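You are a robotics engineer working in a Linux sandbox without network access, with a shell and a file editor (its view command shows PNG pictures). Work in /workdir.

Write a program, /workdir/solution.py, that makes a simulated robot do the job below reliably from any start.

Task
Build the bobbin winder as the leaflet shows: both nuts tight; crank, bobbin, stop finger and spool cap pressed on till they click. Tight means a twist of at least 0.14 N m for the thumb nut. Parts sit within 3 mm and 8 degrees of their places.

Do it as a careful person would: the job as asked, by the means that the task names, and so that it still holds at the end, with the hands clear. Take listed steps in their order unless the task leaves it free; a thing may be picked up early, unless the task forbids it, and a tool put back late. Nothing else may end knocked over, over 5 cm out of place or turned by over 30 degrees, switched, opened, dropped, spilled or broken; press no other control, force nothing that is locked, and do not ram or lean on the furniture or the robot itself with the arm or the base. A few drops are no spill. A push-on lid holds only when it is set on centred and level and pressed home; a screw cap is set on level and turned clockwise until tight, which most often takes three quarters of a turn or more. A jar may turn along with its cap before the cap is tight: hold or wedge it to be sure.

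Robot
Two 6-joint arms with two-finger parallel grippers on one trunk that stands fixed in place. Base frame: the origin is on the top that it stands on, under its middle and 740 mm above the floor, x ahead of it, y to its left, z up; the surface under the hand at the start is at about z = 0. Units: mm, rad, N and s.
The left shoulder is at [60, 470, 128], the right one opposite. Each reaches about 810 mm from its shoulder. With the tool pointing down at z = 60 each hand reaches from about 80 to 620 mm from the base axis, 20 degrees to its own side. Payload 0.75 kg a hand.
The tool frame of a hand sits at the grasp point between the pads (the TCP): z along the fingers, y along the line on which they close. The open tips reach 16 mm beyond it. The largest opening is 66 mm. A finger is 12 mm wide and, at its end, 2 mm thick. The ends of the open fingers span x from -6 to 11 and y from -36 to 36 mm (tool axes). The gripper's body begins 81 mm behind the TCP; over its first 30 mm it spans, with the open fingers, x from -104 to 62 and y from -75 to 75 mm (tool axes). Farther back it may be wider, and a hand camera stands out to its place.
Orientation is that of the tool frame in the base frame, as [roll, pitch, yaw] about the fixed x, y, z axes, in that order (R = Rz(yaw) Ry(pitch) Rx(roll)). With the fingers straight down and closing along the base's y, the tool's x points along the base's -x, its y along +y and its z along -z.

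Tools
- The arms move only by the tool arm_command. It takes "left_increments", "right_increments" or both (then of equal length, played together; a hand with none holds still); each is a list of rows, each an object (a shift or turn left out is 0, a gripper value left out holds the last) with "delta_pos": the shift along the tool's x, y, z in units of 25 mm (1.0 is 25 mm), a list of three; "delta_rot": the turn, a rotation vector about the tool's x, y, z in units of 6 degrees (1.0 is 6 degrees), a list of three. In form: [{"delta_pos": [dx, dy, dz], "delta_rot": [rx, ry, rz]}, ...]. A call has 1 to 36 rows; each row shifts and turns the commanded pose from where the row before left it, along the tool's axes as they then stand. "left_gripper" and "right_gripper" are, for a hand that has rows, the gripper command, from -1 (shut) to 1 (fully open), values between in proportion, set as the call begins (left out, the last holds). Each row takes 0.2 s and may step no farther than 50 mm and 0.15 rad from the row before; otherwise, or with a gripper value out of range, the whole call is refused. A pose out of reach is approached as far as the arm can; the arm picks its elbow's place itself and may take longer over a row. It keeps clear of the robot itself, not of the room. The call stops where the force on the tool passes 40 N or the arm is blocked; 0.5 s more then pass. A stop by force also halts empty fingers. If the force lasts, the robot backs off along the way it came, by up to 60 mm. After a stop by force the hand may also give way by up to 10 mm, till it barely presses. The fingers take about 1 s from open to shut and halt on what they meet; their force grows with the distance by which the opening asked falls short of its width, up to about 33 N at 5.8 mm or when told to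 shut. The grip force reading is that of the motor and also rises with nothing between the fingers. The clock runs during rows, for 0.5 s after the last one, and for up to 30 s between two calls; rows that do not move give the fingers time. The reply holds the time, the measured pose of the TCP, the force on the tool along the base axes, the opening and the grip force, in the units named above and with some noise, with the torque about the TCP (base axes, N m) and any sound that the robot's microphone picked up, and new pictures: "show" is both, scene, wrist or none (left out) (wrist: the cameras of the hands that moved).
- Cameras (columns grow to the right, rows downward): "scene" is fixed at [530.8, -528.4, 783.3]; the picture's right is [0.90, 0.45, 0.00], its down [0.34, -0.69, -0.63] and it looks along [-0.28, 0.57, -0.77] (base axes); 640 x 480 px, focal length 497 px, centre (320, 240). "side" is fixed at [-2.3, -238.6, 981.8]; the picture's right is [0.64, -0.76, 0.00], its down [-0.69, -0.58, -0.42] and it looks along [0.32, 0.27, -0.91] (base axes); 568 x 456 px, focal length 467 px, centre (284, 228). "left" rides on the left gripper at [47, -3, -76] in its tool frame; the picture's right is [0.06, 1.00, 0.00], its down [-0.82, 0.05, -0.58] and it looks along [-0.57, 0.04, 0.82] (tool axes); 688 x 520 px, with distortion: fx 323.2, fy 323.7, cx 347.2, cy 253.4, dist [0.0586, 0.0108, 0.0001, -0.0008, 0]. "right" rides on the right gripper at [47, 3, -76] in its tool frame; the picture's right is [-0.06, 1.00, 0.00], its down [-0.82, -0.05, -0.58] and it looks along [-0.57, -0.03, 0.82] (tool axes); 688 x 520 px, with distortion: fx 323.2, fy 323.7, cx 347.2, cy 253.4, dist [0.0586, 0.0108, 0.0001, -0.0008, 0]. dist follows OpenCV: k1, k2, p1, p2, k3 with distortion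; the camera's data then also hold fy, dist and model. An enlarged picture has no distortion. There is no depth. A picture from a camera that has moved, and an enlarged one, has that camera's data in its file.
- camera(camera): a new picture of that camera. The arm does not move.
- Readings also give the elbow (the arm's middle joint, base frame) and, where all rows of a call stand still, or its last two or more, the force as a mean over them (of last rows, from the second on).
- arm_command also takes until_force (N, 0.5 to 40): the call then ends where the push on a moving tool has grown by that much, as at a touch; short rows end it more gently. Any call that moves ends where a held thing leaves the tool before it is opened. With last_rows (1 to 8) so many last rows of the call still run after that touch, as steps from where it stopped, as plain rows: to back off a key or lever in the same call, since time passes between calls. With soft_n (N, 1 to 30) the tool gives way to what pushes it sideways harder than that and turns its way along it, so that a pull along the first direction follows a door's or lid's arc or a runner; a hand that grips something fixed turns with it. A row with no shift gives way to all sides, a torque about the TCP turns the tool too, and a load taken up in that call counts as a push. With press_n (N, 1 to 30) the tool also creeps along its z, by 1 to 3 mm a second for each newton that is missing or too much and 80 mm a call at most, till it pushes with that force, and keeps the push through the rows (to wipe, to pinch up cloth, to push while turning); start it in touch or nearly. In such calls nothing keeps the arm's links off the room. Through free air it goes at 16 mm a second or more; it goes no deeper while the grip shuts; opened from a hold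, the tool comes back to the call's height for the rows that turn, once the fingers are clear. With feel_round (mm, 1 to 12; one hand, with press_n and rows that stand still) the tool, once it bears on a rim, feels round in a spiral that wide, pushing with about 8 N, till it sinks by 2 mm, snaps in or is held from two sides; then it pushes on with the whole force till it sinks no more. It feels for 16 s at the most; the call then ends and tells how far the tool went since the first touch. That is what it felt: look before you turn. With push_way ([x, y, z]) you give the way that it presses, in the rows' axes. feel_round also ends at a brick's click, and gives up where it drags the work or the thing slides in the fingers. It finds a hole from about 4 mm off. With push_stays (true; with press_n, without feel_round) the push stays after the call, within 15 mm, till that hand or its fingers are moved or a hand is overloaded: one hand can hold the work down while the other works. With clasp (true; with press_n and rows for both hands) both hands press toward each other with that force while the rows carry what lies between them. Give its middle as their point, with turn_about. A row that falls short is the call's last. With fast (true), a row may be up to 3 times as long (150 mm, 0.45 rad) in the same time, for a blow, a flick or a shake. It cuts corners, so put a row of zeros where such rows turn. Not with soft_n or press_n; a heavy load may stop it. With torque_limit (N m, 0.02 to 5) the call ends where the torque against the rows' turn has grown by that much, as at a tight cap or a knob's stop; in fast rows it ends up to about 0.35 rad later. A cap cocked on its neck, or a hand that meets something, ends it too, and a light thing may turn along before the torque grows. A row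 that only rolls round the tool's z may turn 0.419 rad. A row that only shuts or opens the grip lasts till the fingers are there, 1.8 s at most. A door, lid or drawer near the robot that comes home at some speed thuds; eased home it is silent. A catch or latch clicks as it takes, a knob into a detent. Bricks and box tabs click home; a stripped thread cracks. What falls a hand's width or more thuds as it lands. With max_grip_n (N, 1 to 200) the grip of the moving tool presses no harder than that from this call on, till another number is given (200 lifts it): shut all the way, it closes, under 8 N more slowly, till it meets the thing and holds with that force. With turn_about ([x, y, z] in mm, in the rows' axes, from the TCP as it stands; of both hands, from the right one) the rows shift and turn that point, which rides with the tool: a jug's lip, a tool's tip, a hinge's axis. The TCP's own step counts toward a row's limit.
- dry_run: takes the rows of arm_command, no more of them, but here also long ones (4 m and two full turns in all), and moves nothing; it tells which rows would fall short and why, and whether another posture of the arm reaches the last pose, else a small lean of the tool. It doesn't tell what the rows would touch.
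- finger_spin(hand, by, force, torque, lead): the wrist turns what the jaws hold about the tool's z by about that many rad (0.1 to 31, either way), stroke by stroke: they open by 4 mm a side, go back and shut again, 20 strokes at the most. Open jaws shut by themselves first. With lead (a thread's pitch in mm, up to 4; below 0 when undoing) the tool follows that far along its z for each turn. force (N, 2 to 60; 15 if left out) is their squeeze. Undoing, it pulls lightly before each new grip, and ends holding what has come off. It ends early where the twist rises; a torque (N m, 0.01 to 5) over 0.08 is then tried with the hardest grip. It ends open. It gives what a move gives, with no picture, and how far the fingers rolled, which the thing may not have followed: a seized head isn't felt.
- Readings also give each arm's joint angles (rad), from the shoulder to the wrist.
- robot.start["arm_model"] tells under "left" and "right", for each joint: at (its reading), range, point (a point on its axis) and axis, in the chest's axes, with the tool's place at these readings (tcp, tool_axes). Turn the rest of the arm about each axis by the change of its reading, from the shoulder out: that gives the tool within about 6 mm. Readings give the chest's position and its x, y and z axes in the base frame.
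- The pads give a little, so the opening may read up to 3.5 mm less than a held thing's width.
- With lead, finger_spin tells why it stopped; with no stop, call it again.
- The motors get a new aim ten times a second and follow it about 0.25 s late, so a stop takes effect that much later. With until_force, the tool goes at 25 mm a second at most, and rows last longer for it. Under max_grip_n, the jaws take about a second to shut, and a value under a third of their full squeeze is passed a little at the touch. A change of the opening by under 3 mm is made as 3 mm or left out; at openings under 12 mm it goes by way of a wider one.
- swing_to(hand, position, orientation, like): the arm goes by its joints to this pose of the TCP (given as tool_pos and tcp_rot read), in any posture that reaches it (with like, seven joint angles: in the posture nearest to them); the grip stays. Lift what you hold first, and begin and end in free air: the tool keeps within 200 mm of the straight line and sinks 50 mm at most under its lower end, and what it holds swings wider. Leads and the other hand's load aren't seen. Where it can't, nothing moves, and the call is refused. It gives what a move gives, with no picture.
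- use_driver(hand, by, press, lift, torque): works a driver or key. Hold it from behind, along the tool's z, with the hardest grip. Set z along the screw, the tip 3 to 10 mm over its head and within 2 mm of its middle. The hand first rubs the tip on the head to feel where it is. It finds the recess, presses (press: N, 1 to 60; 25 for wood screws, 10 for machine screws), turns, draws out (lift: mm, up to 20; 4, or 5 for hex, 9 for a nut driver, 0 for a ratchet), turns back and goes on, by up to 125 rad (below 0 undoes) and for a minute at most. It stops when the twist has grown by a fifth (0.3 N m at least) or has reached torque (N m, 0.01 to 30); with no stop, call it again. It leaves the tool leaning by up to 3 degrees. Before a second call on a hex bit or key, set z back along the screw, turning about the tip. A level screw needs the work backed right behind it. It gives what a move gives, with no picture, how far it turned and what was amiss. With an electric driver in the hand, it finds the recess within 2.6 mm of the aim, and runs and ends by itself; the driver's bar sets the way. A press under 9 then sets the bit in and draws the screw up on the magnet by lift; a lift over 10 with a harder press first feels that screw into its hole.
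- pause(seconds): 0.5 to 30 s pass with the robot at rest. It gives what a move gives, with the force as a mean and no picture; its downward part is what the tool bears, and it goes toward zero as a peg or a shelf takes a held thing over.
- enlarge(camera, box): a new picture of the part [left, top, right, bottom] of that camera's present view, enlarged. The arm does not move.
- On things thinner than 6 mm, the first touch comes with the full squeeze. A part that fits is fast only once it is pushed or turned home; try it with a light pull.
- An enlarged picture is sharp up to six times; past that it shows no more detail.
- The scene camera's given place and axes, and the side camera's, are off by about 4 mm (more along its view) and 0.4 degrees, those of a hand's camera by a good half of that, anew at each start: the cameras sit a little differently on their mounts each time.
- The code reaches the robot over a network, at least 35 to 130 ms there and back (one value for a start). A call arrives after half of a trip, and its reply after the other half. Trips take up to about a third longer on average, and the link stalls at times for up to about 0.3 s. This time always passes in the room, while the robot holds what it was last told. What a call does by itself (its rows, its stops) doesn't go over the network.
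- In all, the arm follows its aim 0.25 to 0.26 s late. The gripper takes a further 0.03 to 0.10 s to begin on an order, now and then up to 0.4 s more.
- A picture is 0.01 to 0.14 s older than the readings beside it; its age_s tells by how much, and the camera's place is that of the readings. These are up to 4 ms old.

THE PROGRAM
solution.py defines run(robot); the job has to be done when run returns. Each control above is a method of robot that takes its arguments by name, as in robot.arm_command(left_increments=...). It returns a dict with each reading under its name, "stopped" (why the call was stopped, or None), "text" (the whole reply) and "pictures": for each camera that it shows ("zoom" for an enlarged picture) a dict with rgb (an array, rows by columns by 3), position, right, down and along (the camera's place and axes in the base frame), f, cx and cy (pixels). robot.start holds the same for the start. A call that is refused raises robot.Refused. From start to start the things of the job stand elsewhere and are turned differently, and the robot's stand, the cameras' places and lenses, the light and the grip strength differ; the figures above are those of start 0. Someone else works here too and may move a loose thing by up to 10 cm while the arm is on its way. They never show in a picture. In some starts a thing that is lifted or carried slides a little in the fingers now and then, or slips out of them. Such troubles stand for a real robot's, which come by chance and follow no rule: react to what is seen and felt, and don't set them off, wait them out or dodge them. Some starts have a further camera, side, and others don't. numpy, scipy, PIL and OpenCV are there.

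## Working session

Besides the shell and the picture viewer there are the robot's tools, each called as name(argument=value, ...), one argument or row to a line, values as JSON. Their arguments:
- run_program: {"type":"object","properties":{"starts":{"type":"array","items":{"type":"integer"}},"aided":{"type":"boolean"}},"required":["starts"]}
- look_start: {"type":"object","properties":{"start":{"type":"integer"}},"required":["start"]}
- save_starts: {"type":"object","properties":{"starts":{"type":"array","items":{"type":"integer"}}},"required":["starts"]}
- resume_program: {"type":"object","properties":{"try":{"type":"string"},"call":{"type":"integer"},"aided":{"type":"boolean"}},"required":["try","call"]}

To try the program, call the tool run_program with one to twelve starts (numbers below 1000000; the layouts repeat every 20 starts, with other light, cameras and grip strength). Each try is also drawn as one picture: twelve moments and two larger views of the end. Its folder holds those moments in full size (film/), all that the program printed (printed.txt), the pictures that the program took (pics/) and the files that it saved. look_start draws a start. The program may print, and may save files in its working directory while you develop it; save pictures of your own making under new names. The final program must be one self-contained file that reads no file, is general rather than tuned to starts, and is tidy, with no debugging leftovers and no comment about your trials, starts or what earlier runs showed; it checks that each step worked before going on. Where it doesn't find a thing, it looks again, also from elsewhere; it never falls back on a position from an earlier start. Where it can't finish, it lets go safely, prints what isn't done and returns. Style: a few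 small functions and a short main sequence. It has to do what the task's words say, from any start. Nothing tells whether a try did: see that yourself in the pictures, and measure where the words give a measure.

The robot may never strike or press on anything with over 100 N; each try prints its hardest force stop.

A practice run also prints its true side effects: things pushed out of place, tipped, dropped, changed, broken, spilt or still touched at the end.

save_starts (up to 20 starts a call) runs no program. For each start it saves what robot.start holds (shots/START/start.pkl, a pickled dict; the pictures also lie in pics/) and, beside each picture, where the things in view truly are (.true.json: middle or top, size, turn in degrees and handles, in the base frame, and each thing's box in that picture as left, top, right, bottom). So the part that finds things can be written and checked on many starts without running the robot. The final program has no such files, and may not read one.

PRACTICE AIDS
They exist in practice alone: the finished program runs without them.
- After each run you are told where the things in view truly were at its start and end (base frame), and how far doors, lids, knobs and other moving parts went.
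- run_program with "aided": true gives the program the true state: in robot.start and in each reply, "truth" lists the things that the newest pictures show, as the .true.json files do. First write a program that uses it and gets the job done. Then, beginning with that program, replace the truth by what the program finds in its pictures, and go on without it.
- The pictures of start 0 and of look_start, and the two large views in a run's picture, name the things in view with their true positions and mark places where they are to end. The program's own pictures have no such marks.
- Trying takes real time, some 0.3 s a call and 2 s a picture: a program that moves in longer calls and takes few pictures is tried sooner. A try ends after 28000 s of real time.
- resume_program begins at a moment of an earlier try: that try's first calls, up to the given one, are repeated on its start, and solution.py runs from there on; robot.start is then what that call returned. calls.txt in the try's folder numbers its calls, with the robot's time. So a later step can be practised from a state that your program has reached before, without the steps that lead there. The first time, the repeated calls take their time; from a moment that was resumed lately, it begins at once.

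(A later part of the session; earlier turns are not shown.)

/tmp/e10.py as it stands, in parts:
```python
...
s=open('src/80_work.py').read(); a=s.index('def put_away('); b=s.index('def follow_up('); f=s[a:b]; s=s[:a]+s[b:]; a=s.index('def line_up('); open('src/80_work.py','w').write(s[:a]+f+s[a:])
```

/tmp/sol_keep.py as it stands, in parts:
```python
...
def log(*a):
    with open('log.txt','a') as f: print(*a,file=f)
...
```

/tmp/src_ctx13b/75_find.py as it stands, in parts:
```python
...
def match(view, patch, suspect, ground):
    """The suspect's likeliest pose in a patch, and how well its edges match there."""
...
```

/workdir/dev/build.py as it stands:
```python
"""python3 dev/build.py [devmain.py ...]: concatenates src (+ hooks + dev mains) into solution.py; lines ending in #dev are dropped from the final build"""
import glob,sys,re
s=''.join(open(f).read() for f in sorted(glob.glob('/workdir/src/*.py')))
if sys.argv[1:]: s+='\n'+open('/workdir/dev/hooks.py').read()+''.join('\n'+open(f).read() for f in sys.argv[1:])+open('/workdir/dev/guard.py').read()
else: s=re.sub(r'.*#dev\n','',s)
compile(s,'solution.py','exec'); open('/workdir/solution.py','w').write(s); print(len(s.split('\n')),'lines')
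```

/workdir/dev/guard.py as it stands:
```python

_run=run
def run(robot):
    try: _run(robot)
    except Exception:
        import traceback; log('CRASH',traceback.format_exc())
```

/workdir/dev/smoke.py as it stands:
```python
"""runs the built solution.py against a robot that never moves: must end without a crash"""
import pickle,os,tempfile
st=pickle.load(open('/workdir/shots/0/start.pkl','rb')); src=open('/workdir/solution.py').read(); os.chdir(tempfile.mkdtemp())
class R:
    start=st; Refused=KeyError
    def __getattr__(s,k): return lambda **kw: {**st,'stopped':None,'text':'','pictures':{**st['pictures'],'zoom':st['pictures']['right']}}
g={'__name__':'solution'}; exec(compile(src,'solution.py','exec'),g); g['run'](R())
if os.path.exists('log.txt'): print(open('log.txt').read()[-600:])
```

```bash
cd /workdir && python3 -W ignore - <<'E'
import re,glob,numpy as np,collections
n=0
for f in sorted(glob.glob('/workdir/runs/0[3-6]*_start*/log.txt')):
    r=int(f.split('/')[-2][:3])
    if r not in(38,40,47,51,57,58,61,63): continue
    n+=1
    name=None; ev=[]; last=''; started=False; moved=False
    txt=open(f).read()
    for l in txt.split('\n'):
        w=l.split()
        if not w: continue
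        if w[0]=='PLAN': name=re.match(r'PLAN (.*?) (left|right)',l)[1]; moved=False; started=True; seen=False
        if 'not where it was' in l or 'missed' in l or 'did not get' in l: moved=True
        if w[0]=='found' and started and not moved and name in l and not seen: ev.append((name,l.split('tilt')[1].strip())); seen=True
        if 'left the tool' in l and w[0]=='TROUBLE': ev.append('LEFT')
    if ev or 'FAILED' in txt: print(f.split('/')[-2],ev[:6],'FAILED' if 'FAILED' in txt else 'ok', re.findall(r'FAILED \d+ (.*)',txt)[:1])
print(n)
E
```

```text
038_start57 [] FAILED ['the crank is out of reach']
038_start61 ['LEFT', ('crank', '87'), 'LEFT', ('crank', '87')] ok []
040_start74 ['LEFT', ('thumb nut', '0')] FAILED ['the thumb nut was not found']
040_start77 ['LEFT'] FAILED ['the thumb nut did not get tight']
047_start91 ['LEFT', ('idler hub', '0')] FAILED ['the idler hub was not found']
047_start96 ['LEFT', ('idler hub', '1')] ok []
047_start97 [] FAILED ['the stop finger did not go home']
051_start106 ['LEFT', ('crank', '88'), ('spool pin', '90')] FAILED ['the spool pin could not be fitted']
051_start107 [] FAILED ['the stop finger could not be fitted']
057_start114 [('bridge plate', '19')] FAILED ['there is no place to put the bridge plate down']
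057_start120 ['LEFT', ('bridge plate', '45')] ok []
057_start121 [] FAILED ['the thumb nut was not found']
058_start128 ['LEFT'] ok []
061_start149 [('thread guide', '0'), ('thread guide', '90')] FAILED ['the thread guide could not be fitted']
063_start162 [('spindle', '1')] ok []
94
```

```bash
cd /workdir && cat dev/m_slip.py; for r in 038_start61 040_start74 040_start77 047_start91 047_start96 051_start106 057_start120 058_start128; do grep -B2 "TROUBLE.*left the tool" runs/$r/log.txt | grep -v "^   call" | sed 's/the held thing left the tool; the commanded pose is now the measured one//' | cut -c1-130; done; ls -d runs/0[3-6]* | cut -c6-8 | uniq -c | tr '\n' ' '
```

```text
# dev: lets parts fall early in the carry, to practise the recovery
_travel=travel; SLIP={}
def travel(arm,T,things,load=np.zeros((0,3)),**o):
    part=SLIP.get('part')
    if not len(load) or part is None: return _travel(arm,T,things,load,**o)
    SLIP['part']=None; keep=arm.follow; got=[]
    arm.follow=lambda path,**k: got.extend(path)
    _travel(arm,T,things,load); del arm.follow
    n=min(SLIP['rng'].integers(3,7),len(got)-2)
    if n>0: arm.follow(got[:n])
    arm.follow(got[max(n,0):n+3],**{arm.side+'_gripper':(arm.width+12)/33-1})
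    log('DROPPED',part.name,bench_.robot.n,arm.tips,'in base frame',apply(inv(bench_.base),arm.tips)); raise Trouble('dropped')
NEEDS={8:0,2:1,7:3,5:4,6:4,12:11,13:11,14:13}
def build(bench):
    global bench_; bench_=bench
    if bench.base is None:
        for arm in bench.arms: park(arm)
        bench.base, bench.leaflet = calibrate(bench.arms)
        survey(bench); checkpoint(bench,'found')
    SLIP['rng']=rng=np.random.default_rng(int(abs(bench.base[0,3])*1000)); failed=[]
    for k,part in enumerate(bench.parts):
        if part.fitted or k==6 or NEEDS.get(k) in failed:
            if not part.fitted: failed.append(k)
            continue
        SLIP['part']=part if rng.random()<.6 else None; dropped=SLIP['part'] is not None
        try: build_in(bench,part); dropped and log('RECOVERED',part.name)
        except Failure as e:
            log('FAILED',part.name,e); failed.append(k); print('lost',part.name,e)
            SLIP['part']=None
            for a in bench.arms: attempt(withdraw,bench,a)
            part.arm=part.held=None
            if part.T is None: part.T=pose((900,0,0)); part.rest=None
        checkpoint(bench,str(k))
  grasp [-0.82 -0.03  0.17  0.48 -0.13 -0.49] width 16.8
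TROUBLE 847 stopped in row 7 (right hand):  (array([278.28,   7.65,  74.13]), 0.0)
--
  grasp [-0.64 -0.21  1.07  0.02 -0.4  -0.21] width 13.1
TROUBLE 880 stopped in row 6 (right hand):  (array([346.8 , -44.26,  25.98]), 0.0)
  grasp [-0.27 -0.4  -1.    0.17  0.04 -0.58] width 20.7
TROUBLE 300 stopped in row 7 (right hand):  (array([ 162.51, -158.22,   46.3 ]), 0.0)
  mate idler hub [-0.1  -0.    0.06] share 0.87
TROUBLE 177 stopped in row 5 (left hand):  (array([200.67,  77.44,  36.51]), 16.5)
  grasp [-0.15  0.04  0.14  0.03 -0.4  -0.83] width 20.5
TROUBLE 143 stopped in row 6 (left hand):  (array([269.79, 294.92,  71.05]), 0.0)
  grasp [ 0.54  0.65 -1.54 -0.03  0.38  0.17] width 20.5
TROUBLE 132 stopped in row 6 (left hand):  (array([ 48.69, 111.15,  27.58]), 0.0)
  grasp [ 0.82 -0.32  0.56  0.53 -0.15 -0.19] width 16.6
TROUBLE 771 stopped in row 7 (right hand):  (array([ 182.19, -159.  ,   60.31]), 0.0)
  grasp [-0.34  0.07 -0.77  0.18 -0.24  0.73] width 27.2
TROUBLE 250 stopped in row 7 (right hand):  (array([242.71, -15.2 ,  79.11]), 0.0)
   stroke 786 [-5.14  8.18  8.98] q6 2.69 [-0.9  3.8  0.5] 0.03 0.0 True
TROUBLE 787 stopped in row 1 (right hand):  (array([101.32, -19.83,  58.44]), 0.0)
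     10 030       6 031      10 032      10 033       1 034       1 035       1 036       4 037      10 038       8 039      12 040       8 041       1 042       1 043       1 044       3 045       3 046      12 047       4 048       1 049       1 050      12 051       1 052       1 053       1 054       1 055       1 056      12 057      12 058       1 059      12 060      12 061       1 062      12 063 
```

```bash
cd /workdir && export OMP_NUM_THREADS=1 && grep -q "^import builtins" dev/m_slip.py || cat >> dev/m_slip.py <<'E'
import builtins
def print(*a,**k): builtins.print(*a,**k) if 'file' in k or str(a[0]).startswith(('lost','Not f','The b','Stopp')) else None
E
python3 dev/build.py dev/m_slip.py && python3 -W ignore dev/smoke.py
```

```text
2149 lines
Stopped: the base was not found
Not fitted: drive wheel, idler hub, rubber tyre, spindle, bridge plate, thumb nut, thumb nut, bobbin, crank, stop finger, thread guide, spool pin, felt pad, thread spool, spool cap
START 05:12:45
FAILED 24 the base was not found
END 0.0
```

run_program(
  starts=[200,201,202,203,204,205,206,207],
)

```text
start 200: the program ran to its end; ended at 3333 s after 2102 calls; force stops 0; side effects: none; picture: runs/064_start200/film.png
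truly, at the start (base frame, mm): drive wheel middle [409.0, -213.0, 24.0], turned -56.0 degrees; idler hub middle [338.0, 364.0, 7.0], turned 83.0 degrees; rubber tyre middle [362.0, 229.0, 5.0], turned -157.0 degrees; spindle middle [430.0, 352.0, 23.0], turned 24.0 degrees; bridge plate middle [338.0, -53.0, 16.0], turned -100.0 degrees; spool pin middle [296.0, 150.0, 49.0], turned -89.0 degrees; felt pad middle [294.0, 254.0, 20.0], turned -89.0 degrees; thread spool middle [203.0, 394.0, 26.0], turned -97.0 degrees; thread guide middle [295.0, 202.0, 32.0], turned -89.0 degrees; thumb nut middle [481.0, -251.0, 7.0], turned 100.0 degrees; thumb nut middle [267.0, -340.0, 7.0], turned 145.0 degrees; crank middle [185.0, -277.0, 8.0], turned 6.0 degrees; bobbin middle [325.0, 68.0, 6.0], turned 76.0 degrees; stop finger middle [277.0, -193.0, 6.0], turned -72.0 degrees; spool cap middle [59.0, -181.0, 6.0], turned -130.0 degrees; bridge rest middle [338.0, -52.0, 6.0], turned -100.0 degrees
truly, at the end (base frame, mm): drive wheel middle [206.0, -65.0, 42.0], turned 33.0 degrees; idler hub middle [206.0, -22.0, 25.0], turned 8.0 degrees; rubber tyre middle [206.0, -22.0, 26.0], turned 158.0 degrees; spindle middle [206.0, 4.0, 41.0], turned -165.0 degrees; bridge plate middle [234.0, -23.0, 30.0], turned -75.0 degrees; spool pin middle [238.0, 75.0, 57.0], turned -86.0 degrees; felt pad middle [238.0, 75.0, 32.0], turned 162.0 degrees; thread spool middle [238.0, 75.0, 60.0], turned -134.0 degrees; thread guide middle [171.0, -180.0, 3.0], turned 180.0 degrees; thumb nut middle [481.0, -251.0, 7.0], turned 100.0 degrees; thumb nut middle [267.0, -340.0, 7.0], turned 145.0 degrees; crank middle [206.0, -81.0, 73.0], turned -90.0 degrees; bobbin middle [206.0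, 4.0, 56.0], turned -121.0 degrees; stop finger middle [233.0, 4.0, 56.0], turned -89.0 degrees; spool cap middle [238.0, 75.0, 93.0], turned -145.0 degrees; pin rest middle [300.0, 197.0, 13.0], turned -88.0 degrees
lost bridge plate the bridge plate was not found
lost thread guide the thread guide could not be fitted
Not fitted: bridge plate, thumb nut, thumb nut, thread guide

start 201: the program ran to its end; ended at 3161 s after 1898 calls; force stops 0; side effects: none; picture: runs/064_start201/film.png
truly, at the start (base frame, mm): drive wheel middle [405.0, -365.0, 24.0], turned -83.0 degrees; idler hub middle [133.0, 292.0, 7.0], turned 68.0 degrees; rubber tyre middle [193.0, 203.0, 5.0], turned -76.0 degrees; spindle middle [443.0, 161.0, 23.0], turned -126.0 degrees; bridge plate middle [366.0, 75.0, 16.0], turned -88.0 degrees; spool pin middle [347.0, 249.0, 49.0], turned -85.0 degrees; felt pad middle [338.0, 353.0, 20.0], turned -85.0 degrees; thread spool middle [440.0, 271.0, 26.0], turned -18.0 degrees; thread guide middle [343.0, 301.0, 32.0], turned -85.0 degrees; thumb nut middle [106.0, -141.0, 7.0], turned 42.0 degrees; thumb nut middle [427.0, -126.0, 7.0], turned 151.0 degrees; crank middle [459.0, -55.0, 8.0], turned -8.0 degrees; bobbin middle [467.0, -3.0, 6.0], turned -31.0 degrees; stop finger middle [242.0, -160.0, 6.0], turned -108.0 degrees; spool cap middle [331.0, -250.0, 6.0], turned -41.0 degrees; bridge rest middle [366.0, 76.0, 6.0], turned -88.0 degrees
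truly, at the end (base frame, mm): drive wheel middle [251.0, -23.0, 42.0], turned -39.0 degrees; idler hub middle [252.0, 20.0, 25.0], turned 18.0 degrees; rubber tyre middle [221.0, 94.0, 21.0], turned -92.0 degrees; spindle middle [253.0, 45.0, 41.0], turned -171.0 degrees; bridge plate middle [252.0, 2.0, 38.0], turned -92.0 degrees; spool pin middle [286.0, 116.0, 57.0], turned -76.0 degrees; felt pad middle [286.0, 116.0, 32.0], turned -70.0 degrees; thread spool middle [286.0, 115.0, 60.0], turned -48.0 degrees; thread guide middle [300.0, 82.0, 40.0], turned -91.0 degrees; thumb nut middle [250.0, -68.0, 48.0], turned -46.0 degrees; thumb nut middle [427.0, -126.0, 7.0], turned 151.0 degrees; crank middle [251.0, -39.0, 73.0], turned -91.0 degrees; bobbin middle [253.0, 45.0, 56.0], turned -71.0 degrees; stop finger middle [280.0, 45.0, 56.0], turned -92.0 degrees; spool cap middle [286.0, 116.0, 93.0], turned -179.0 degrees; pin rest middle [345.0, 301.0, 13.0], turned -85.0 degrees
Not fitted: thumb nut

start 202: the program ran to its end; ended at 2125 s after 1323 calls; force stops 0; side effects: none; picture: runs/064_start202/film.png
truly, at the start (base frame, mm): drive wheel middle [424.0, -408.0, 24.0], turned 165.0 degrees; idler hub middle [376.0, -52.0, 7.0], turned 179.0 degrees; rubber tyre middle [429.0, -37.0, 5.0], turned -53.0 degrees; spindle middle [290.0, 199.0, 23.0], turned -159.0 degrees; bridge plate middle [372.0, -198.0, 16.0], turned -64.0 degrees; spool pin middle [357.0, 36.0, 49.0], turned -89.0 degrees; felt pad middle [356.0, 140.0, 20.0], turned -89.0 degrees; thread spool middle [252.0, 135.0, 26.0], turned 22.0 degrees; thread guide middle [356.0, 88.0, 32.0], turned -89.0 degrees; thumb nut middle [199.0, -506.0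, 7.0], turned 75.0 degrees; thumb nut middle [105.0, -160.0, 7.0], turned 3.0 degrees; crank middle [329.0, -433.0, 8.0], turned -150.0 degrees; bobbin middle [184.0, 230.0, 6.0], turned -6.0 degrees; stop finger middle [227.0, -334.0, 6.0], turned -83.0 degrees; spool cap middle [255.0, -420.0, 6.0], turned -151.0 degrees; pin rest middle [356.0, 88.0, 13.0], turned -89.0 degrees
truly, at the end (base frame, mm): drive wheel middle [203.0, -168.0, 42.0], turned -100.0 degrees; idler hub middle [203.0, -125.0, 25.0], turned 45.0 degrees; rubber tyre middle [203.0, -124.0, 26.0], turned -168.0 degrees; spindle middle [204.0, -100.0, 41.0], turned 104.0 degrees; bridge plate middle [204.0, -142.0, 38.0], turned -91.0 degrees; spool pin middle [237.0, -29.0, 57.0], turned -69.0 degrees; felt pad middle [237.0, -29.0, 32.0], turned 30.0 degrees; thread spool middle [237.0, -29.0, 60.0], turned -37.0 degrees; thread guide middle [250.0, -62.0, 40.0], turned 89.0 degrees; thumb nut middle [201.0, -213.0, 48.0], turned 119.0 degrees; thumb nut middle [105.0, -160.0, 7.0], turned 3.0 degrees; crank middle [202.0, -184.0, 73.0], turned -90.0 degrees; bobbin middle [204.0, -100.0, 56.0], turned -23.0 degrees; stop finger middle [231.0, -100.0, 56.0], turned -89.0 degrees; spool cap middle [237.0, -29.0, 93.0], turned -178.0 degrees; bridge rest middle [373.0, -197.0, 6.0], turned -64.0 degrees
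Not fitted: thumb nut

start 203: the program ran to its end; ended at 2848 s after 1905 calls; force stops 0; side effects: none; picture: runs/064_start203/film.png
truly, at the start (base frame, mm): drive wheel middle [445.0, -398.0, 24.0], turned -63.0 degrees; idler hub middle [469.0, 110.0, 7.0], turned -45.0 degrees; rubber tyre middle [179.0, 83.0, 5.0], turned -136.0 degrees; spindle middle [328.0, 304.0, 23.0], turned -13.0 degrees; bridge plate middle [406.0, -43.0, 16.0], turned -90.0 degrees; spool pin middle [407.0, 93.0, 49.0], turned -85.0 degrees; felt pad middle [398.0, 197.0, 20.0], turned -85.0 degrees; thread spool middle [123.0, -12.0, 26.0], turned 86.0 degrees; thread guide middle [403.0, 145.0, 32.0], turned -85.0 degrees; thumb nut middle [231.0, -403.0, 7.0], turned -140.0 degrees; thumb nut middle [390.0, -325.0, 7.0], turned 85.0 degrees; crank middle [92.0, -240.0, 8.0], turned -53.0 degrees; bobbin middle [371.0, -164.0, 6.0], turned 36.0 degrees; stop finger middle [259.0, -286.0, 6.0], turned 79.0 degrees; spool cap middle [447.0, -267.0, 6.0], turned 103.0 degrees; bridge rest middle [406.0, -42.0, 6.0], turned -90.0 degrees
truly, at the end (base frame, mm): drive wheel middle [255.0, -115.0, 42.0], turned 31.0 degrees; idler hub middle [255.0, -71.0, 25.0], turned -108.0 degrees; rubber tyre middle [255.0, -71.0, 26.0], turned 161.0 degrees; spindle middle [296.0, 259.0, 9.0], turned 34.0 degrees; bridge plate middle [255.0, -88.0, 38.0], turned -91.0 degrees; spool pin middle [288.0, 25.0, 57.0], turned -134.0 degrees; felt pad middle [288.0, 25.0, 32.0], turned -76.0 degrees; thread spool middle [287.0, 25.0, 60.0], turned 102.0 degrees; thread guide middle [174.0, -158.0, 3.0], turned -80.0 degrees; thumb nut middle [254.0, -160.0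, 48.0], turned -67.0 degrees; thumb nut middle [390.0, -325.0, 7.0], turned 85.0 degrees; crank middle [255.0, -130.0, 73.0], turned -90.0 degrees; bobbin middle [371.0, -164.0, 6.0], turned 36.0 degrees; stop finger middle [283.0, -47.0, 56.0], turned -89.0 degrees; spool cap middle [288.0, 25.0, 93.0], turned 58.0 degrees; pin rest middle [402.0, 144.0, 13.0], turned -85.0 degrees
lost spindle the spindle was not found
lost thread guide the thread guide could not be fitted
Not fitted: spindle, thumb nut, bobbin, thread guide

start 204: the program ran to its end; ended at 2934 s after 1830 calls; force stops 4, the hardest at 40 N; side effects: none; picture: runs/064_start204/film.png
truly, at the start (base frame, mm): drive wheel middle [183.0, -165.0, 24.0], turned -143.0 degrees; idler hub middle [332.0, 287.0, 7.0], turned -74.0 degrees; rubber tyre middle [247.0, 416.0, 5.0], turned 3.0 degrees; spindle middle [93.0, 273.0, 23.0], turned -128.0 degrees; bridge plate middle [305.0, 46.0, 16.0], turned -104.0 degrees; spool pin middle [237.0, 242.0, 49.0], turned -106.0 degrees; felt pad middle [266.0, 341.0, 20.0], turned -106.0 degrees; thread spool middle [156.0, 319.0, 26.0], turned 134.0 degrees; thread guide middle [251.0, 292.0, 32.0], turned -106.0 degrees; thumb nut middle [150.0, -367.0, 7.0], turned 90.0 degrees; thumb nut middle [195.0, -250.0, 7.0], turned 89.0 degrees; crank middle [305.0, -91.0, 8.0], turned -33.0 degrees; bobbin middle [327.0, 232.0, 6.0], turned 144.0 degrees; stop finger middle [196.0, -336.0, 6.0], turned -59.0 degrees; spool cap middle [-27.0, -82.0, 6.0], turned 71.0 degrees; bridge rest middle [305.0, 47.0, 6.0], turned -104.0 degrees
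truly, at the end (base frame, mm): drive wheel middle [155.0, -18.0, 42.0], turned -130.0 degrees; idler hub middle [155.0, 25.0, 25.0], turned -133.0 degrees; rubber tyre middle [155.0, 25.0, 26.0], turned -83.0 degrees; spindle middle [155.0, 50.0, 41.0], turned -141.0 degrees; bridge plate middle [155.0, 7.0, 38.0], turned -91.0 degrees; spool pin middle [188.0, 122.0, 57.0], turned -60.0 degrees; felt pad middle [188.0, 122.0, 32.0], turned 120.0 degrees; thread spool middle [188.0, 122.0, 60.0], turned 121.0 degrees; thread guide middle [201.0, 89.0, 40.0], turned -91.0 degrees; thumb nut middle [150.0, -367.0, 7.0], turned 90.0 degrees; thumb nut middle [155.0, -63.0, 48.0], turned 10.0 degrees; crank middle [155.0, -34.0, 73.0], turned -90.0 degrees; bobbin middle [155.0, 50.0, 56.0], turned 136.0 degrees; stop finger middle [183.0, 51.0, 56.0], turned -91.0 degrees; spool cap middle [188.0, 122.0, 93.0], turned 71.0 degrees; pin rest middle [255.0, 289.0, 13.0], turned -107.0 degrees
Not fitted: thumb nut

start 205: the program ran to its end; ended at 3748 s after 2259 calls; force stops 0; side effects: none; picture: runs/064_start205/film.png
truly, at the start (base frame, mm): drive wheel middle [154.0, -146.0, 24.0], turned -42.0 degrees; idler hub middle [110.0, 215.0, 7.0], turned -63.0 degrees; rubber tyre middle [366.0, 39.0, 5.0], turned -74.0 degrees; spindle middle [447.0, 327.0, 23.0], turned -20.0 degrees; bridge plate middle [451.0, -52.0, 16.0], turned -102.0 degrees; spool pin middle [246.0, 121.0, 49.0], turned -118.0 degrees; felt pad middle [295.0, 213.0, 20.0], turned -118.0 degrees; thread spool middle [252.0, 340.0, 26.0], turned -132.0 degrees; thread guide middle [270.0, 167.0, 32.0], turned -118.0 degrees; thumb nut middle [371.0, -157.0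, 7.0], turned 141.0 degrees; thumb nut middle [351.0, -269.0, 7.0], turned -50.0 degrees; crank middle [414.0, -374.0, 8.0], turned 126.0 degrees; bobbin middle [369.0, 170.0, 6.0], turned -102.0 degrees; stop finger middle [152.0, -353.0, 6.0], turned -44.0 degrees; spool cap middle [209.0, -273.0, 6.0], turned 122.0 degrees; winder base middle [270.0, -70.0, 29.0], turned -90.0 degrees
truly, at the end (base frame, mm): drive wheel middle [250.0, -119.0, 42.0], turned -59.0 degrees; idler hub middle [252.0, -75.0, 25.0], turned -47.0 degrees; rubber tyre middle [252.0, -75.0, 26.0], turned 79.0 degrees; spindle middle [226.0, -33.0, 25.0], turned -150.0 degrees; bridge plate middle [251.0, -93.0, 38.0], turned -92.0 degrees; spool pin middle [287.0, 20.0, 57.0], turned -133.0 degrees; felt pad middle [287.0, 20.0, 32.0], turned -151.0 degrees; thread spool middle [287.0, 20.0, 60.0], turned -164.0 degrees; thread guide middle [300.0, -13.0, 40.0], turned -92.0 degrees; thumb nut middle [371.0, -157.0, 7.0], turned 141.0 degrees; thumb nut middle [248.0, -164.0, 48.0], turned -155.0 degrees; crank middle [250.0, -134.0, 73.0], turned -92.0 degrees; bobbin middle [366.0, 170.0, 6.0], turned -104.0 degrees; stop finger middle [280.0, -51.0, 56.0], turned -92.0 degrees; spool cap middle [287.0, 20.0, 93.0], turned 122.0 degrees; pin rest middle [270.0, 162.0, 13.0], turned -118.0 degrees
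lost rubber tyre the rubber tyre was not found
lost spindle the spindle was not found
Not fitted: rubber tyre, spindle, thumb nut, bobbin

start 206: the program ran to its end; ended at 5433 s after 3263 calls; force stops 3, the hardest at 40 N; side effects: none; picture: runs/064_start206/film.png
truly, at the start (base frame, mm): drive wheel middle [200.0, -366.0, 24.0], turned 61.0 degrees; idler hub middle [250.0, 251.0, 7.0], turned -20.0 degrees; rubber tyre middle [206.0, 186.0, 5.0], turned 107.0 degrees; spindle middle [397.0, 27.0, 23.0], turned -168.0 degrees; bridge plate middle [291.0, -60.0, 16.0], turned -76.0 degrees; spool pin middle [304.0, 76.0, 49.0], turned -86.0 degrees; felt pad middle [296.0, 180.0, 20.0], turned -86.0 degrees; thread spool middle [85.0, 149.0, 26.0], turned -137.0 degrees; thread guide middle [300.0, 128.0, 32.0], turned -86.0 degrees; thumb nut middle [385.0, -180.0, 7.0], turned -36.0 degrees; thumb nut middle [259.0, -215.0, 7.0], turned 132.0 degrees; crank middle [348.0, -355.0, 8.0], turned -112.0 degrees; bobbin middle [304.0, 237.0, 6.0], turned 50.0 degrees; stop finger middle [255.0, -297.0, 6.0], turned -87.0 degrees; spool cap middle [373.0, 104.0, 6.0], turned -149.0 degrees; pin rest middle [300.0, 128.0, 13.0], turned -86.0 degrees
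truly, at the end (base frame, mm): drive wheel middle [156.0, -65.0, 42.0], turned 171.0 degrees; idler hub middle [156.0, -22.0, 25.0], turned -34.0 degrees; rubber tyre middle [195.0, 111.0, 16.0], turned 110.0 degrees; spindle middle [156.0, 4.0, 41.0], turned 65.0 degrees; bridge plate middle [237.0, -39.0, 4.0], turned -90.0 degrees; spool pin middle [188.0, 75.0, 57.0], turned -110.0 degrees; felt pad middle [290.0, 179.0, 23.0], turned -92.0 degrees; thread spool middle [188.0, 74.0, 56.0], turned -120.0 degrees; thread guide middle [202.0, 42.0, 40.0], turned -88.0 degrees; thumb nut middle [385.0, -180.0, 7.0], turned -36.0 degrees; thumb nut middle [259.0, -215.0, 7.0], turned 132.0 degrees; crank middle [156.0, -81.0, 73.0], turned -89.0 degrees; bobbin middle [156.0, 4.0, 56.0], turned 50.0 degrees; stop finger middle [144.0, 196.0, 6.0], turned 90.0 degrees; spool cap middle [188.0, 75.0, 93.0], turned 176.0 degrees; pin rest middle [300.0, 126.0, 13.0], turned -85.0 degrees
lost rubber tyre the rubber tyre could not be fitted
lost bridge plate the bridge plate was not found
lost stop finger the stop finger could not be fitted
lost felt pad the felt pad was not found
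Not fitted: rubber tyre, bridge plate, thumb nut, thumb nut, stop finger, felt pad

start 207: the program ran to its end; ended at 1588 s after 1035 calls; force stops 0; side effects: none; picture: runs/064_start207/film.png
truly, at the start (base frame, mm): drive wheel middle [273.0, -411.0, 24.0], turned -28.0 degrees; idler hub middle [461.0, 238.0, 7.0], turned 114.0 degrees; rubber tyre middle [205.0, 328.0, 5.0], turned -120.0 degrees; spindle middle [325.0, 247.0, 23.0], turned -100.0 degrees; bridge plate middle [383.0, 69.0, 16.0], turned -87.0 degrees; spool pin middle [393.0, 209.0, 49.0], turned -92.0 degrees; felt pad middle [397.0, 313.0, 20.0], turned -92.0 degrees; thread spool middle [463.0, 437.0, 26.0], turned -65.0 degrees; thread guide middle [395.0, 261.0, 32.0], turned -92.0 degrees; thumb nut middle [150.0, -71.0, 7.0], turned 68.0 degrees; thumb nut middle [382.0, -239.0, 7.0], turned 37.0 degrees; crank middle [216.0, -213.0, 8.0], turned -85.0 degrees; bobbin middle [259.0, 250.0, 6.0], turned -51.0 degrees; stop finger middle [98.0, -298.0, 6.0], turned 23.0 degrees; spool cap middle [402.0, -77.0, 6.0], turned -22.0 degrees; winder base middle [270.0, 30.0, 29.0], turned -90.0 degrees
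truly, at the end (base frame, mm): drive wheel middle [255.0, -16.0, 42.0], turned 60.0 degrees; idler hub middle [255.0, 27.0, 25.0], turned 108.0 degrees; rubber tyre middle [256.0, 27.0, 26.0], turned -167.0 degrees; spindle middle [255.0, 53.0, 41.0], turned -132.0 degrees; bridge plate middle [255.0, 10.0, 38.0], turned -90.0 degrees; spool pin middle [288.0, 124.0, 57.0], turned -64.0 degrees; felt pad middle [288.0, 124.0, 32.0], turned 165.0 degrees; thread spool middle [287.0, 124.0, 60.0], turned -126.0 degrees; thread guide middle [301.0, 91.0, 40.0], turned -90.0 degrees; thumb nut middle [255.0, -61.0, 48.0], turned 0.0 degrees; thumb nut middle [382.0, -239.0, 7.0], turned 37.0 degrees; crank middle [255.0, -31.0, 73.0], turned -91.0 degrees; bobbin middle [255.0, 53.0, 56.0], turned -66.0 degrees; stop finger middle [283.0, 53.0, 56.0], turned -89.0 degrees; spool cap middle [288.0, 124.0, 93.0], turned 141.0 degrees; pin rest middle [395.0, 260.0, 13.0], turned -93.0 degrees
Not fitted: thumb nut
```

```bash
cd /workdir; python3 - <<'E'
import glob,re
for f in sorted(glob.glob('runs/064_*/log.txt')):
    t=open(f).read(); out=[]
    for l in t.split('\n'):
        if l.startswith('DROPPED'): m=re.match(r'DROPPED (.*?) (\d+) .*frame \[(.*)\]',l); cur=[m[1],int(m[2]),[round(float(x)) for x in m[3].split()]]
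        if l.startswith('RECOVERED'): out.append('ok:'+cur[0].split()[-1])
        if l.startswith('FAILED'): out.append('FAIL:%s@%d%s'%(cur[0].split()[-1],cur[1],cur[2]))
    print(f[14:17],' '.join(out))
E
awk '/PLAN rubber tyre/{f=1} /PLAN spindle/{f=0} f' runs/064_start201/log.txt | grep -v "dry\|^   call" | cut -c1-130 | tail -14
```

```text
200 ok:wheel ok:spindle FAIL:plate@359[-14, 15, 68] ok:bobbin ok:crank FAIL:guide@1217[60, 129, 77] ok:pad
201 ok:tyre ok:bobbin ok:crank ok:finger ok:guide ok:pin ok:pad ok:cap
202 ok:wheel ok:tyre ok:spindle ok:plate ok:crank ok:guide ok:pin ok:spool ok:cap
203 ok:wheel ok:tyre FAIL:spindle@358[30, 228, 37] ok:plate ok:nut ok:crank FAIL:guide@1110[44, 62, 61] ok:pin ok:pad ok:cap
204 ok:tyre ok:spindle ok:plate ok:nut ok:bobbin ok:finger ok:pin ok:pad
205 ok:hub FAIL:hub@144[-78, 119, 53] FAIL:spindle@1039[82, 198, 38] ok:plate ok:nut ok:finger ok:cap
206 ok:wheel ok:hub FAIL:tyre@230[10, 80, 70] ok:spindle FAIL:plate@1076[-1, 10, 78] ok:bobbin ok:crank FAIL:finger@2011[67, -66, 55] ok:guide FAIL:guide@2702[44, 62, 64]
207 ok:wheel ok:spindle ok:crank ok:pin ok:pad
PLAN rubber tyre left 186 seated yaw 300 270 lean -0
  seen 191 [-0.2  -1.29  1.05 -0.39 -0.11  0.  ] score 0.73 share 0.67
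  grasp [-0.15 -2.02  0.12 -0.3  -0.11  0.03] width 31.4
DROPPED rubber tyre 200 [243.96  36.24  69.38] in base frame [-24.98   5.08  69.38]
TROUBLE 200 dropped (array([243.96,  36.24,  69.38]), 43.4)
  base 205 [ 0.21 -0.17 -0.63 -0.11  0.01  0.09] share 0.75
  inspect 206 [ 2.6   1.9  -4.39  9.38 -8.77 -0.06] score 0.59 share 0.61
RECOVERED rubber tyre
CHECKPOINT 2 206 clock 343.8 05:20:05 cpu 87
```

```bash
cd /workdir && cat > dev/show.sh <<'E'
#!/bin/bash
# run from-call to-call
awk -v a=$2 -v b=$3 '{for(i=1;i<=NF;i++) if($i ~ /^[0-9]+$/ && $1!="found" && $1!="CHECKPOINT" && $1!="grasp"){n=$i+0;break}} n>=a && n<=b' runs/$1/log.txt | grep -v "dry\|^   call\|^  base\|CHECKP" | sed 's/(array(//;s/score //;s/share //;s/the fingers //;s/  */ /g' | cut -c1-${4:-115}
E
chmod +x dev/show.sh; dev/show.sh 064_start205 200 330 | head -24; echo; dev/show.sh 064_start203 355 520 | head -20; echo; dev/show.sh 064_start200 1215 1900 | head -60
```

```text
 engage True 201 [-0.56 0.23 -2.91 0.02 -0.18 -0.27] F [ 0.6 -3. 5.1] w 20.3
 down lead 25.0 202 [ 0.2 0.41 -24.21 0.18 0. 0.1 ] F [1.2 2.6 4. ] w 20.3
 inspect 210 [-0.07 -0.05 -0.32 1.73 0.02 -0. ] 0.82 0.80
RECOVERED idler hub
PLAN rubber tyre left 210 seated yaw 300 90 lean -0
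 seen 217 [-1.45 0.64 1.14 -0.39 -0.18 0. ] 0.76 0.76
 grasp [-0.05 -0.33 -0.53 0.4 0.02 -0.26] width 31.4
 held 230 [-0.28 -0.02 0.09 -0.04 -0.24 -0. ] tilt 0.2 0.77 0.77 pinch [ 2.65 -0.01 10.78]
 mate idler hub [-0.07 -0.38 -0.04] 0.85
 engage True 239 [ 0.07 1.56 -5.38 0.66 -0.06 -0.03] F [-2.9 10.1 2.9] w 31.2
 down lead 11.4 240 [ 0.2 -0.2 -8.2 0.15 -0.07 0.04] F [ 6.9 -14.1 1.9] w 31.2
 inspect 248 [-0.05 -1.32 7.72 -3.77 0.35 0.02] 0.65 0.40
 found thumb nut 0.78 [ 368.65 -152.35 2.4 ] tilt 0
 found rubber tyre 0.51 [239.07 147.06 21.16] tilt 89
PLAN rubber tyre left 328 [180. 40. 15.8] yaw 332 62 lean 72

DROPPED spindle 358 [306.88 160.21 37.2 ] in base frame [ 30.32 227.61 37.2 ]
TROUBLE 358 dropped [306.88, 160.21, 37.2 ]), 28.5)
 found spindle 0.50 [314.62 242.68 7.64] tilt 90
PLAN spindle left 366 [240. 140. 8.94] yaw 124 334 lean 90
 seen 371 [-0.53 -0.05 0.03 0.04 -0.02 -3.21] 0.39 0.49
TROUBLE 371 the spindle is not where it was [311.48, 248.42, 37.11]), 28.5)
 found spindle 0.45 [314.17 242.9 8.15] tilt 90
PLAN spindle left 379 [300. 140. 8.92] yaw 304 34 lean 90
 seen 384 [-0.47 -1.4 -1.2 -1.16 -0.7 -4.76] 0.36 0.47
TROUBLE 384 the spindle is not where it was [310.98, 248.01, 35.6 ]), 28.5)
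 found pin rest 0.69 [406.76 146.98 -2.71] tilt 1
FAILED spindle the spindle was not found

DROPPED thread guide 1217 [280.75 110.03 77.42] in base frame [ 59.76 129.18 77.42]
TROUBLE 1217 dropped [280.75, 110.03, 77.42]), 16.8)
 found thread guide 0.49 [286.23 158.19 5.11] tilt 90
PLAN thread guide left 1225 seated yaw 6 90 lean 43
 seen 1230 [12.35 0.53 -0.15 -0.23 0.43 -0.05] 0.51 0.54
 grasp [-0.51 0.74 1.43 1.18 -1.48 0.57] width 4.8
 held 1248 [14.32 0.63 -2.39 -1.55 36.57 -0.85] tilt 36.8 0.58 0.67 pinch [ 2.69 -0.2 9.31]
 engage True 1254 [-1.16 1.18 -3.09 0.28 -0.24 -0.23] F [-0.9 3.3 2.2] w 4.8
 down lead 14.0 1255 [ -0.33 0.97 -12.43 0.17 0.3 0.01] F [ 1.2 -0.9 10.2] w 4.8
 inspect 1263 [-0.45 -1.77 9.32 -1.07 1.79 -0.57] 0.49 0.66
 stance 1.3 best 0.3 right
 press z 69.1 [-1.6 5. 1.3] [-1.97 6.2 6.46 -0.54 -4.66 -6.05] 0.0
 press z 66.7 [-1.7 4.5 0. ] [-2.19 7.58 1.93 1.96 2.07 -6.42] 0.0
 press z 64.5 [-1.9 2.7 1.2] [-2.18 6.18 0.4 3.89 -1.93 -6.48] 0.0
 press z 61.7 [ 0.7 -0.2 3.3] [-0.28 4.86 1.48 0.52 -1.09 -2.45] 0.0
 press z 59.5 [0.1 1.3 1.5] [-0.06 5.37 -0.14 0.77 -0.14 -1.71] 0.0
 press z 57.3 [0.7 0.6 2. ] [ 0.46 4.68 -1.42 2.36 -1.64 -1.15] 0.0
 press z 53.6 [ 0. -1.4 3.3] [-0.02 3.27 4.23 5.07 -3.86 -3.27] 0.0
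 press z 49.4 [-1.3 4.9 0.9] [-0.21 7.26 3.94 0.47 -1.09 0.14] 0.0
 press z 46.7 [-1.7 3.3 0. ] [ 0.37 9.53 -0.87 1.22 -0.7 0.31] 0.0
 press z 44.4 [ 0.1 -2.5 3.6] [ 0.32 5.55 2.33 4.62 -2.87 0.71] 0.0
 inspect 1285 [-0.41 -2.03 14.13 -1.8 1.5 0.12] 0.47 0.68
 press z 74.7 [-2. 4.5 0. ] [-2.04 5.17 1.34 2.29 1.72 -4.44] 0.0
 press z 72.8 [-0.7 -0.7 2.8] [-1.74 3.93 -1.89 4.19 1.69 -4.16] 0.0
 press z 69.2 [-0.5 0.2 2.9] [-1.34 5.14 -0.61 -0.78 0.34 -1.83] 0.0
 press z 65.8 [ 1.1 -2. 4. ] [-1.6 5.06 2.55 1.24 0.78 -2.27] 0.0
 press z 63.0 [-2.4 4.3 0. ] [-1.74 3.71 6.69 2.15 -2.61 -2.48] 0.0
 press z 60.2 [-1.1 2. 0.5] [-2.13 4.52 3.43 3.61 -1.49 -2.61] 0.0
 press z 57.0 [-0.1 0.3 2.3] [-1.84 4.53 3.52 -0.55 -3.06 -0.4 ] 0.0
 press z 54.7 [-0.1 1.4 3. ] [-1.41 6.11 -0.37 1.4 0.14 -1.83] 0.0
 press z 52.5 [-1.3 0.6 2.5] [-2.33 5.23 0.15 4.23 0.11 -3.12] 0.0
 press z 50.3 [-0.2 0.4 2.2] [-1.23 3.75 1.01 4.45 -1.52 -1.59] 0.0
 inspect 1309 [-0.48 -1.68 9.13 -1.06 2.01 -0.17] 0.49 0.63
 press z 66.3 [-3.5 7.9 -0.3] [-0.44 4.72 8.17 -0.16 1.66 0.58] 0.0
 press z 65.1 [ 0.2 -2.1 3.8] [-0.37 1.13 5.57 -0.45 -3.04 1.61] 0.0
 press z 62.5 [ 0.2 -1.8 3.8] [-1.18 1.65 5.71 1.35 -2.86 0.55] 0.0
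 press z 57.8 [-4.5 7.2 -0.3] [-0.08 4.56 9.36 0.16 -4.63 2.18] 0.0
 press z 55.0 [-3.1 4.4 0.3] [-0. 6.82 3.71 -0.07 1.31 2.99] 0.0
 press z 51.1 [ 1.7 -2.1 3.2] [ -0.17 1.13 14.98 1.07 -10.69 2.15] 0.0
 press z 48.4 [-2.5 7.2 0.1] [-0.81 4.53 10.79 2.74 -0.47 0.09] 0.0
 press z 46.1 [ 0.3 -2.1 2.8] [-0.85 0.06 13.97 2.16 -8.94 1.9 ] 0.0
 press z 43.3 [-0.9 4.1 0. ] [-1.57 3.19 10.11 3.8 -1.27 -0.36] 0.0
 press z 42.7 [ 1. -1.1 3.1] [-1.18 -1.84 8.15 -1.35 -1.88 3.6 ] 0.0
 inspect 1337 [-0.21 -1.72 6.34 -1.21 0.6 -0.62] 0.47 0.65
 press z 63.4 [-2.3 5.5 0.8] [-2.92 9.25 4.42 0.67 -2.79 -0.2 ] 0.0
 press z 61.4 [ 1. -2. 2.8] [-2.87 4.3 8.04 0.74 -7.83 -0.39] 0.0
 press z 59.1 [-2.2 5.1 1.4] [-2.63 5.33 6.04 0.93 -0.94 0.52] 0.0
 press z 55.0 [-3.9 6.3 1. ] [-3.16 8.11 5.3 1.47 -0.97 0.22] 0.0
 press z 53.7 [ 0.3 -1.1 3.9] [-3.15 4.94 3.71 1.51 -2.46 0.13] 0.0
 press z 50.7 [-3.1 6.5 1.4] [-2.65 4.6 7.33 1.92 -0.05 -0.88] 0.0
 press z 49.5 [-0.1 -0.2 2.5] [-2.74 2.75 3.56 1.94 -0.45 -1.03] 0.0
 press z 45.4 [-3.2 5.5 0. ] [-3.16 5.1 4.65 2.02 -2.59 -1.23] 0.0
 press z 40.5 [-2.6 5.3 -0.1] [-3.08 10.95 0.71 1.32 -0.63 -0.36] 0.0
 press z 39.0 [ 0.6 -1.3 3.4] [-3.42 5.55 1.88 2.66 -5.94 -1.39] 0.0
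 inspect 1361 [-0.32 1.6 12.41 -0.76 1.75 0.14] 0.51 0.60
 press z 72.0 [-2.7 8.3 -1.6] [-0.3 7.33 3.1 0.03 3.73 0.94] 0.0
 press z 68.8 [ 0.9 -2.5 2. ] [-0.16 1.52 9.85 -0.32 -3.85 0.73] 0.0
 press z 65.2 [-3.1 6. 0.3] [-0.6 5.61 5.47 3.41 -0.88 0.34] 0.0
 press z 62.3 [0.4 1. 2.5] [ 1.35 2.9 8.42 -1.99 -4.28 4.84] 0.0
 press z 59.4 [ 0.8 -1.9 3. ] [ 0.55 2.4 9.73 1.75 -7.44 1.53] 0.0
```

```bash
cd /workdir; ls; ls dev | head -100; wc -l src/*; cat dev/resume.txt; diff -r src /tmp/src_ctx13b && echo same
```

```text
dev
pics
runs
shots
solution.py
src
start0
__pycache__
an1.py
an2.py
an3.py
basefit.py
build.py
calan.py
calan2.py
calan3.py
calan4.py
calan5.py
calan6.py
cover.py
ed.py
eng.py
fake.py
fingfit.py
guard.py
hooks.py
kin.py
layouts.pkl
layouts.py
lib.py
lost.txt
m_collect.py
m_drop.py
m_find.py
m_flip.py
m_j.py
m_lost.py
m_none.py
m_nut.py
m_nut2.py
m_one.py
m_pin.py
m_probe.py
m_side.py
m_slip.py
m_turn.py
m_two.py
mini.py
mont.py
ortho.py
partfit.py
partfit2.py
pics.py
resume.txt
ringfit.py
sag.py
sag2.py
sag3.py
sag4.py
seg.py
show.sh
smoke.py
stats.py
stitch.py
surv.py
surv2.py
t_elbow.py
t_feat.py
t_find.py
t_flip.py
t_held.py
t_insp.py
t_insp2.py
t_leaf.py
t_lost.py
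t_match.py
t_nutelbow.py
t_plan.py
t_press.py
t_show.py
t_stat.py
t_swing.py
truth20.pkl
   11 src/00_head.py
   64 src/10_geom.py
  126 src/20_shapes.py
  154 src/30_view.py
  157 src/40_parts.py
  322 src/50_arm.py
   98 src/55_bench.py
  130 src/60_calib.py
  186 src/70_plan.py
  244 src/75_find.py
  553 src/80_work.py
 2045 total
same
```

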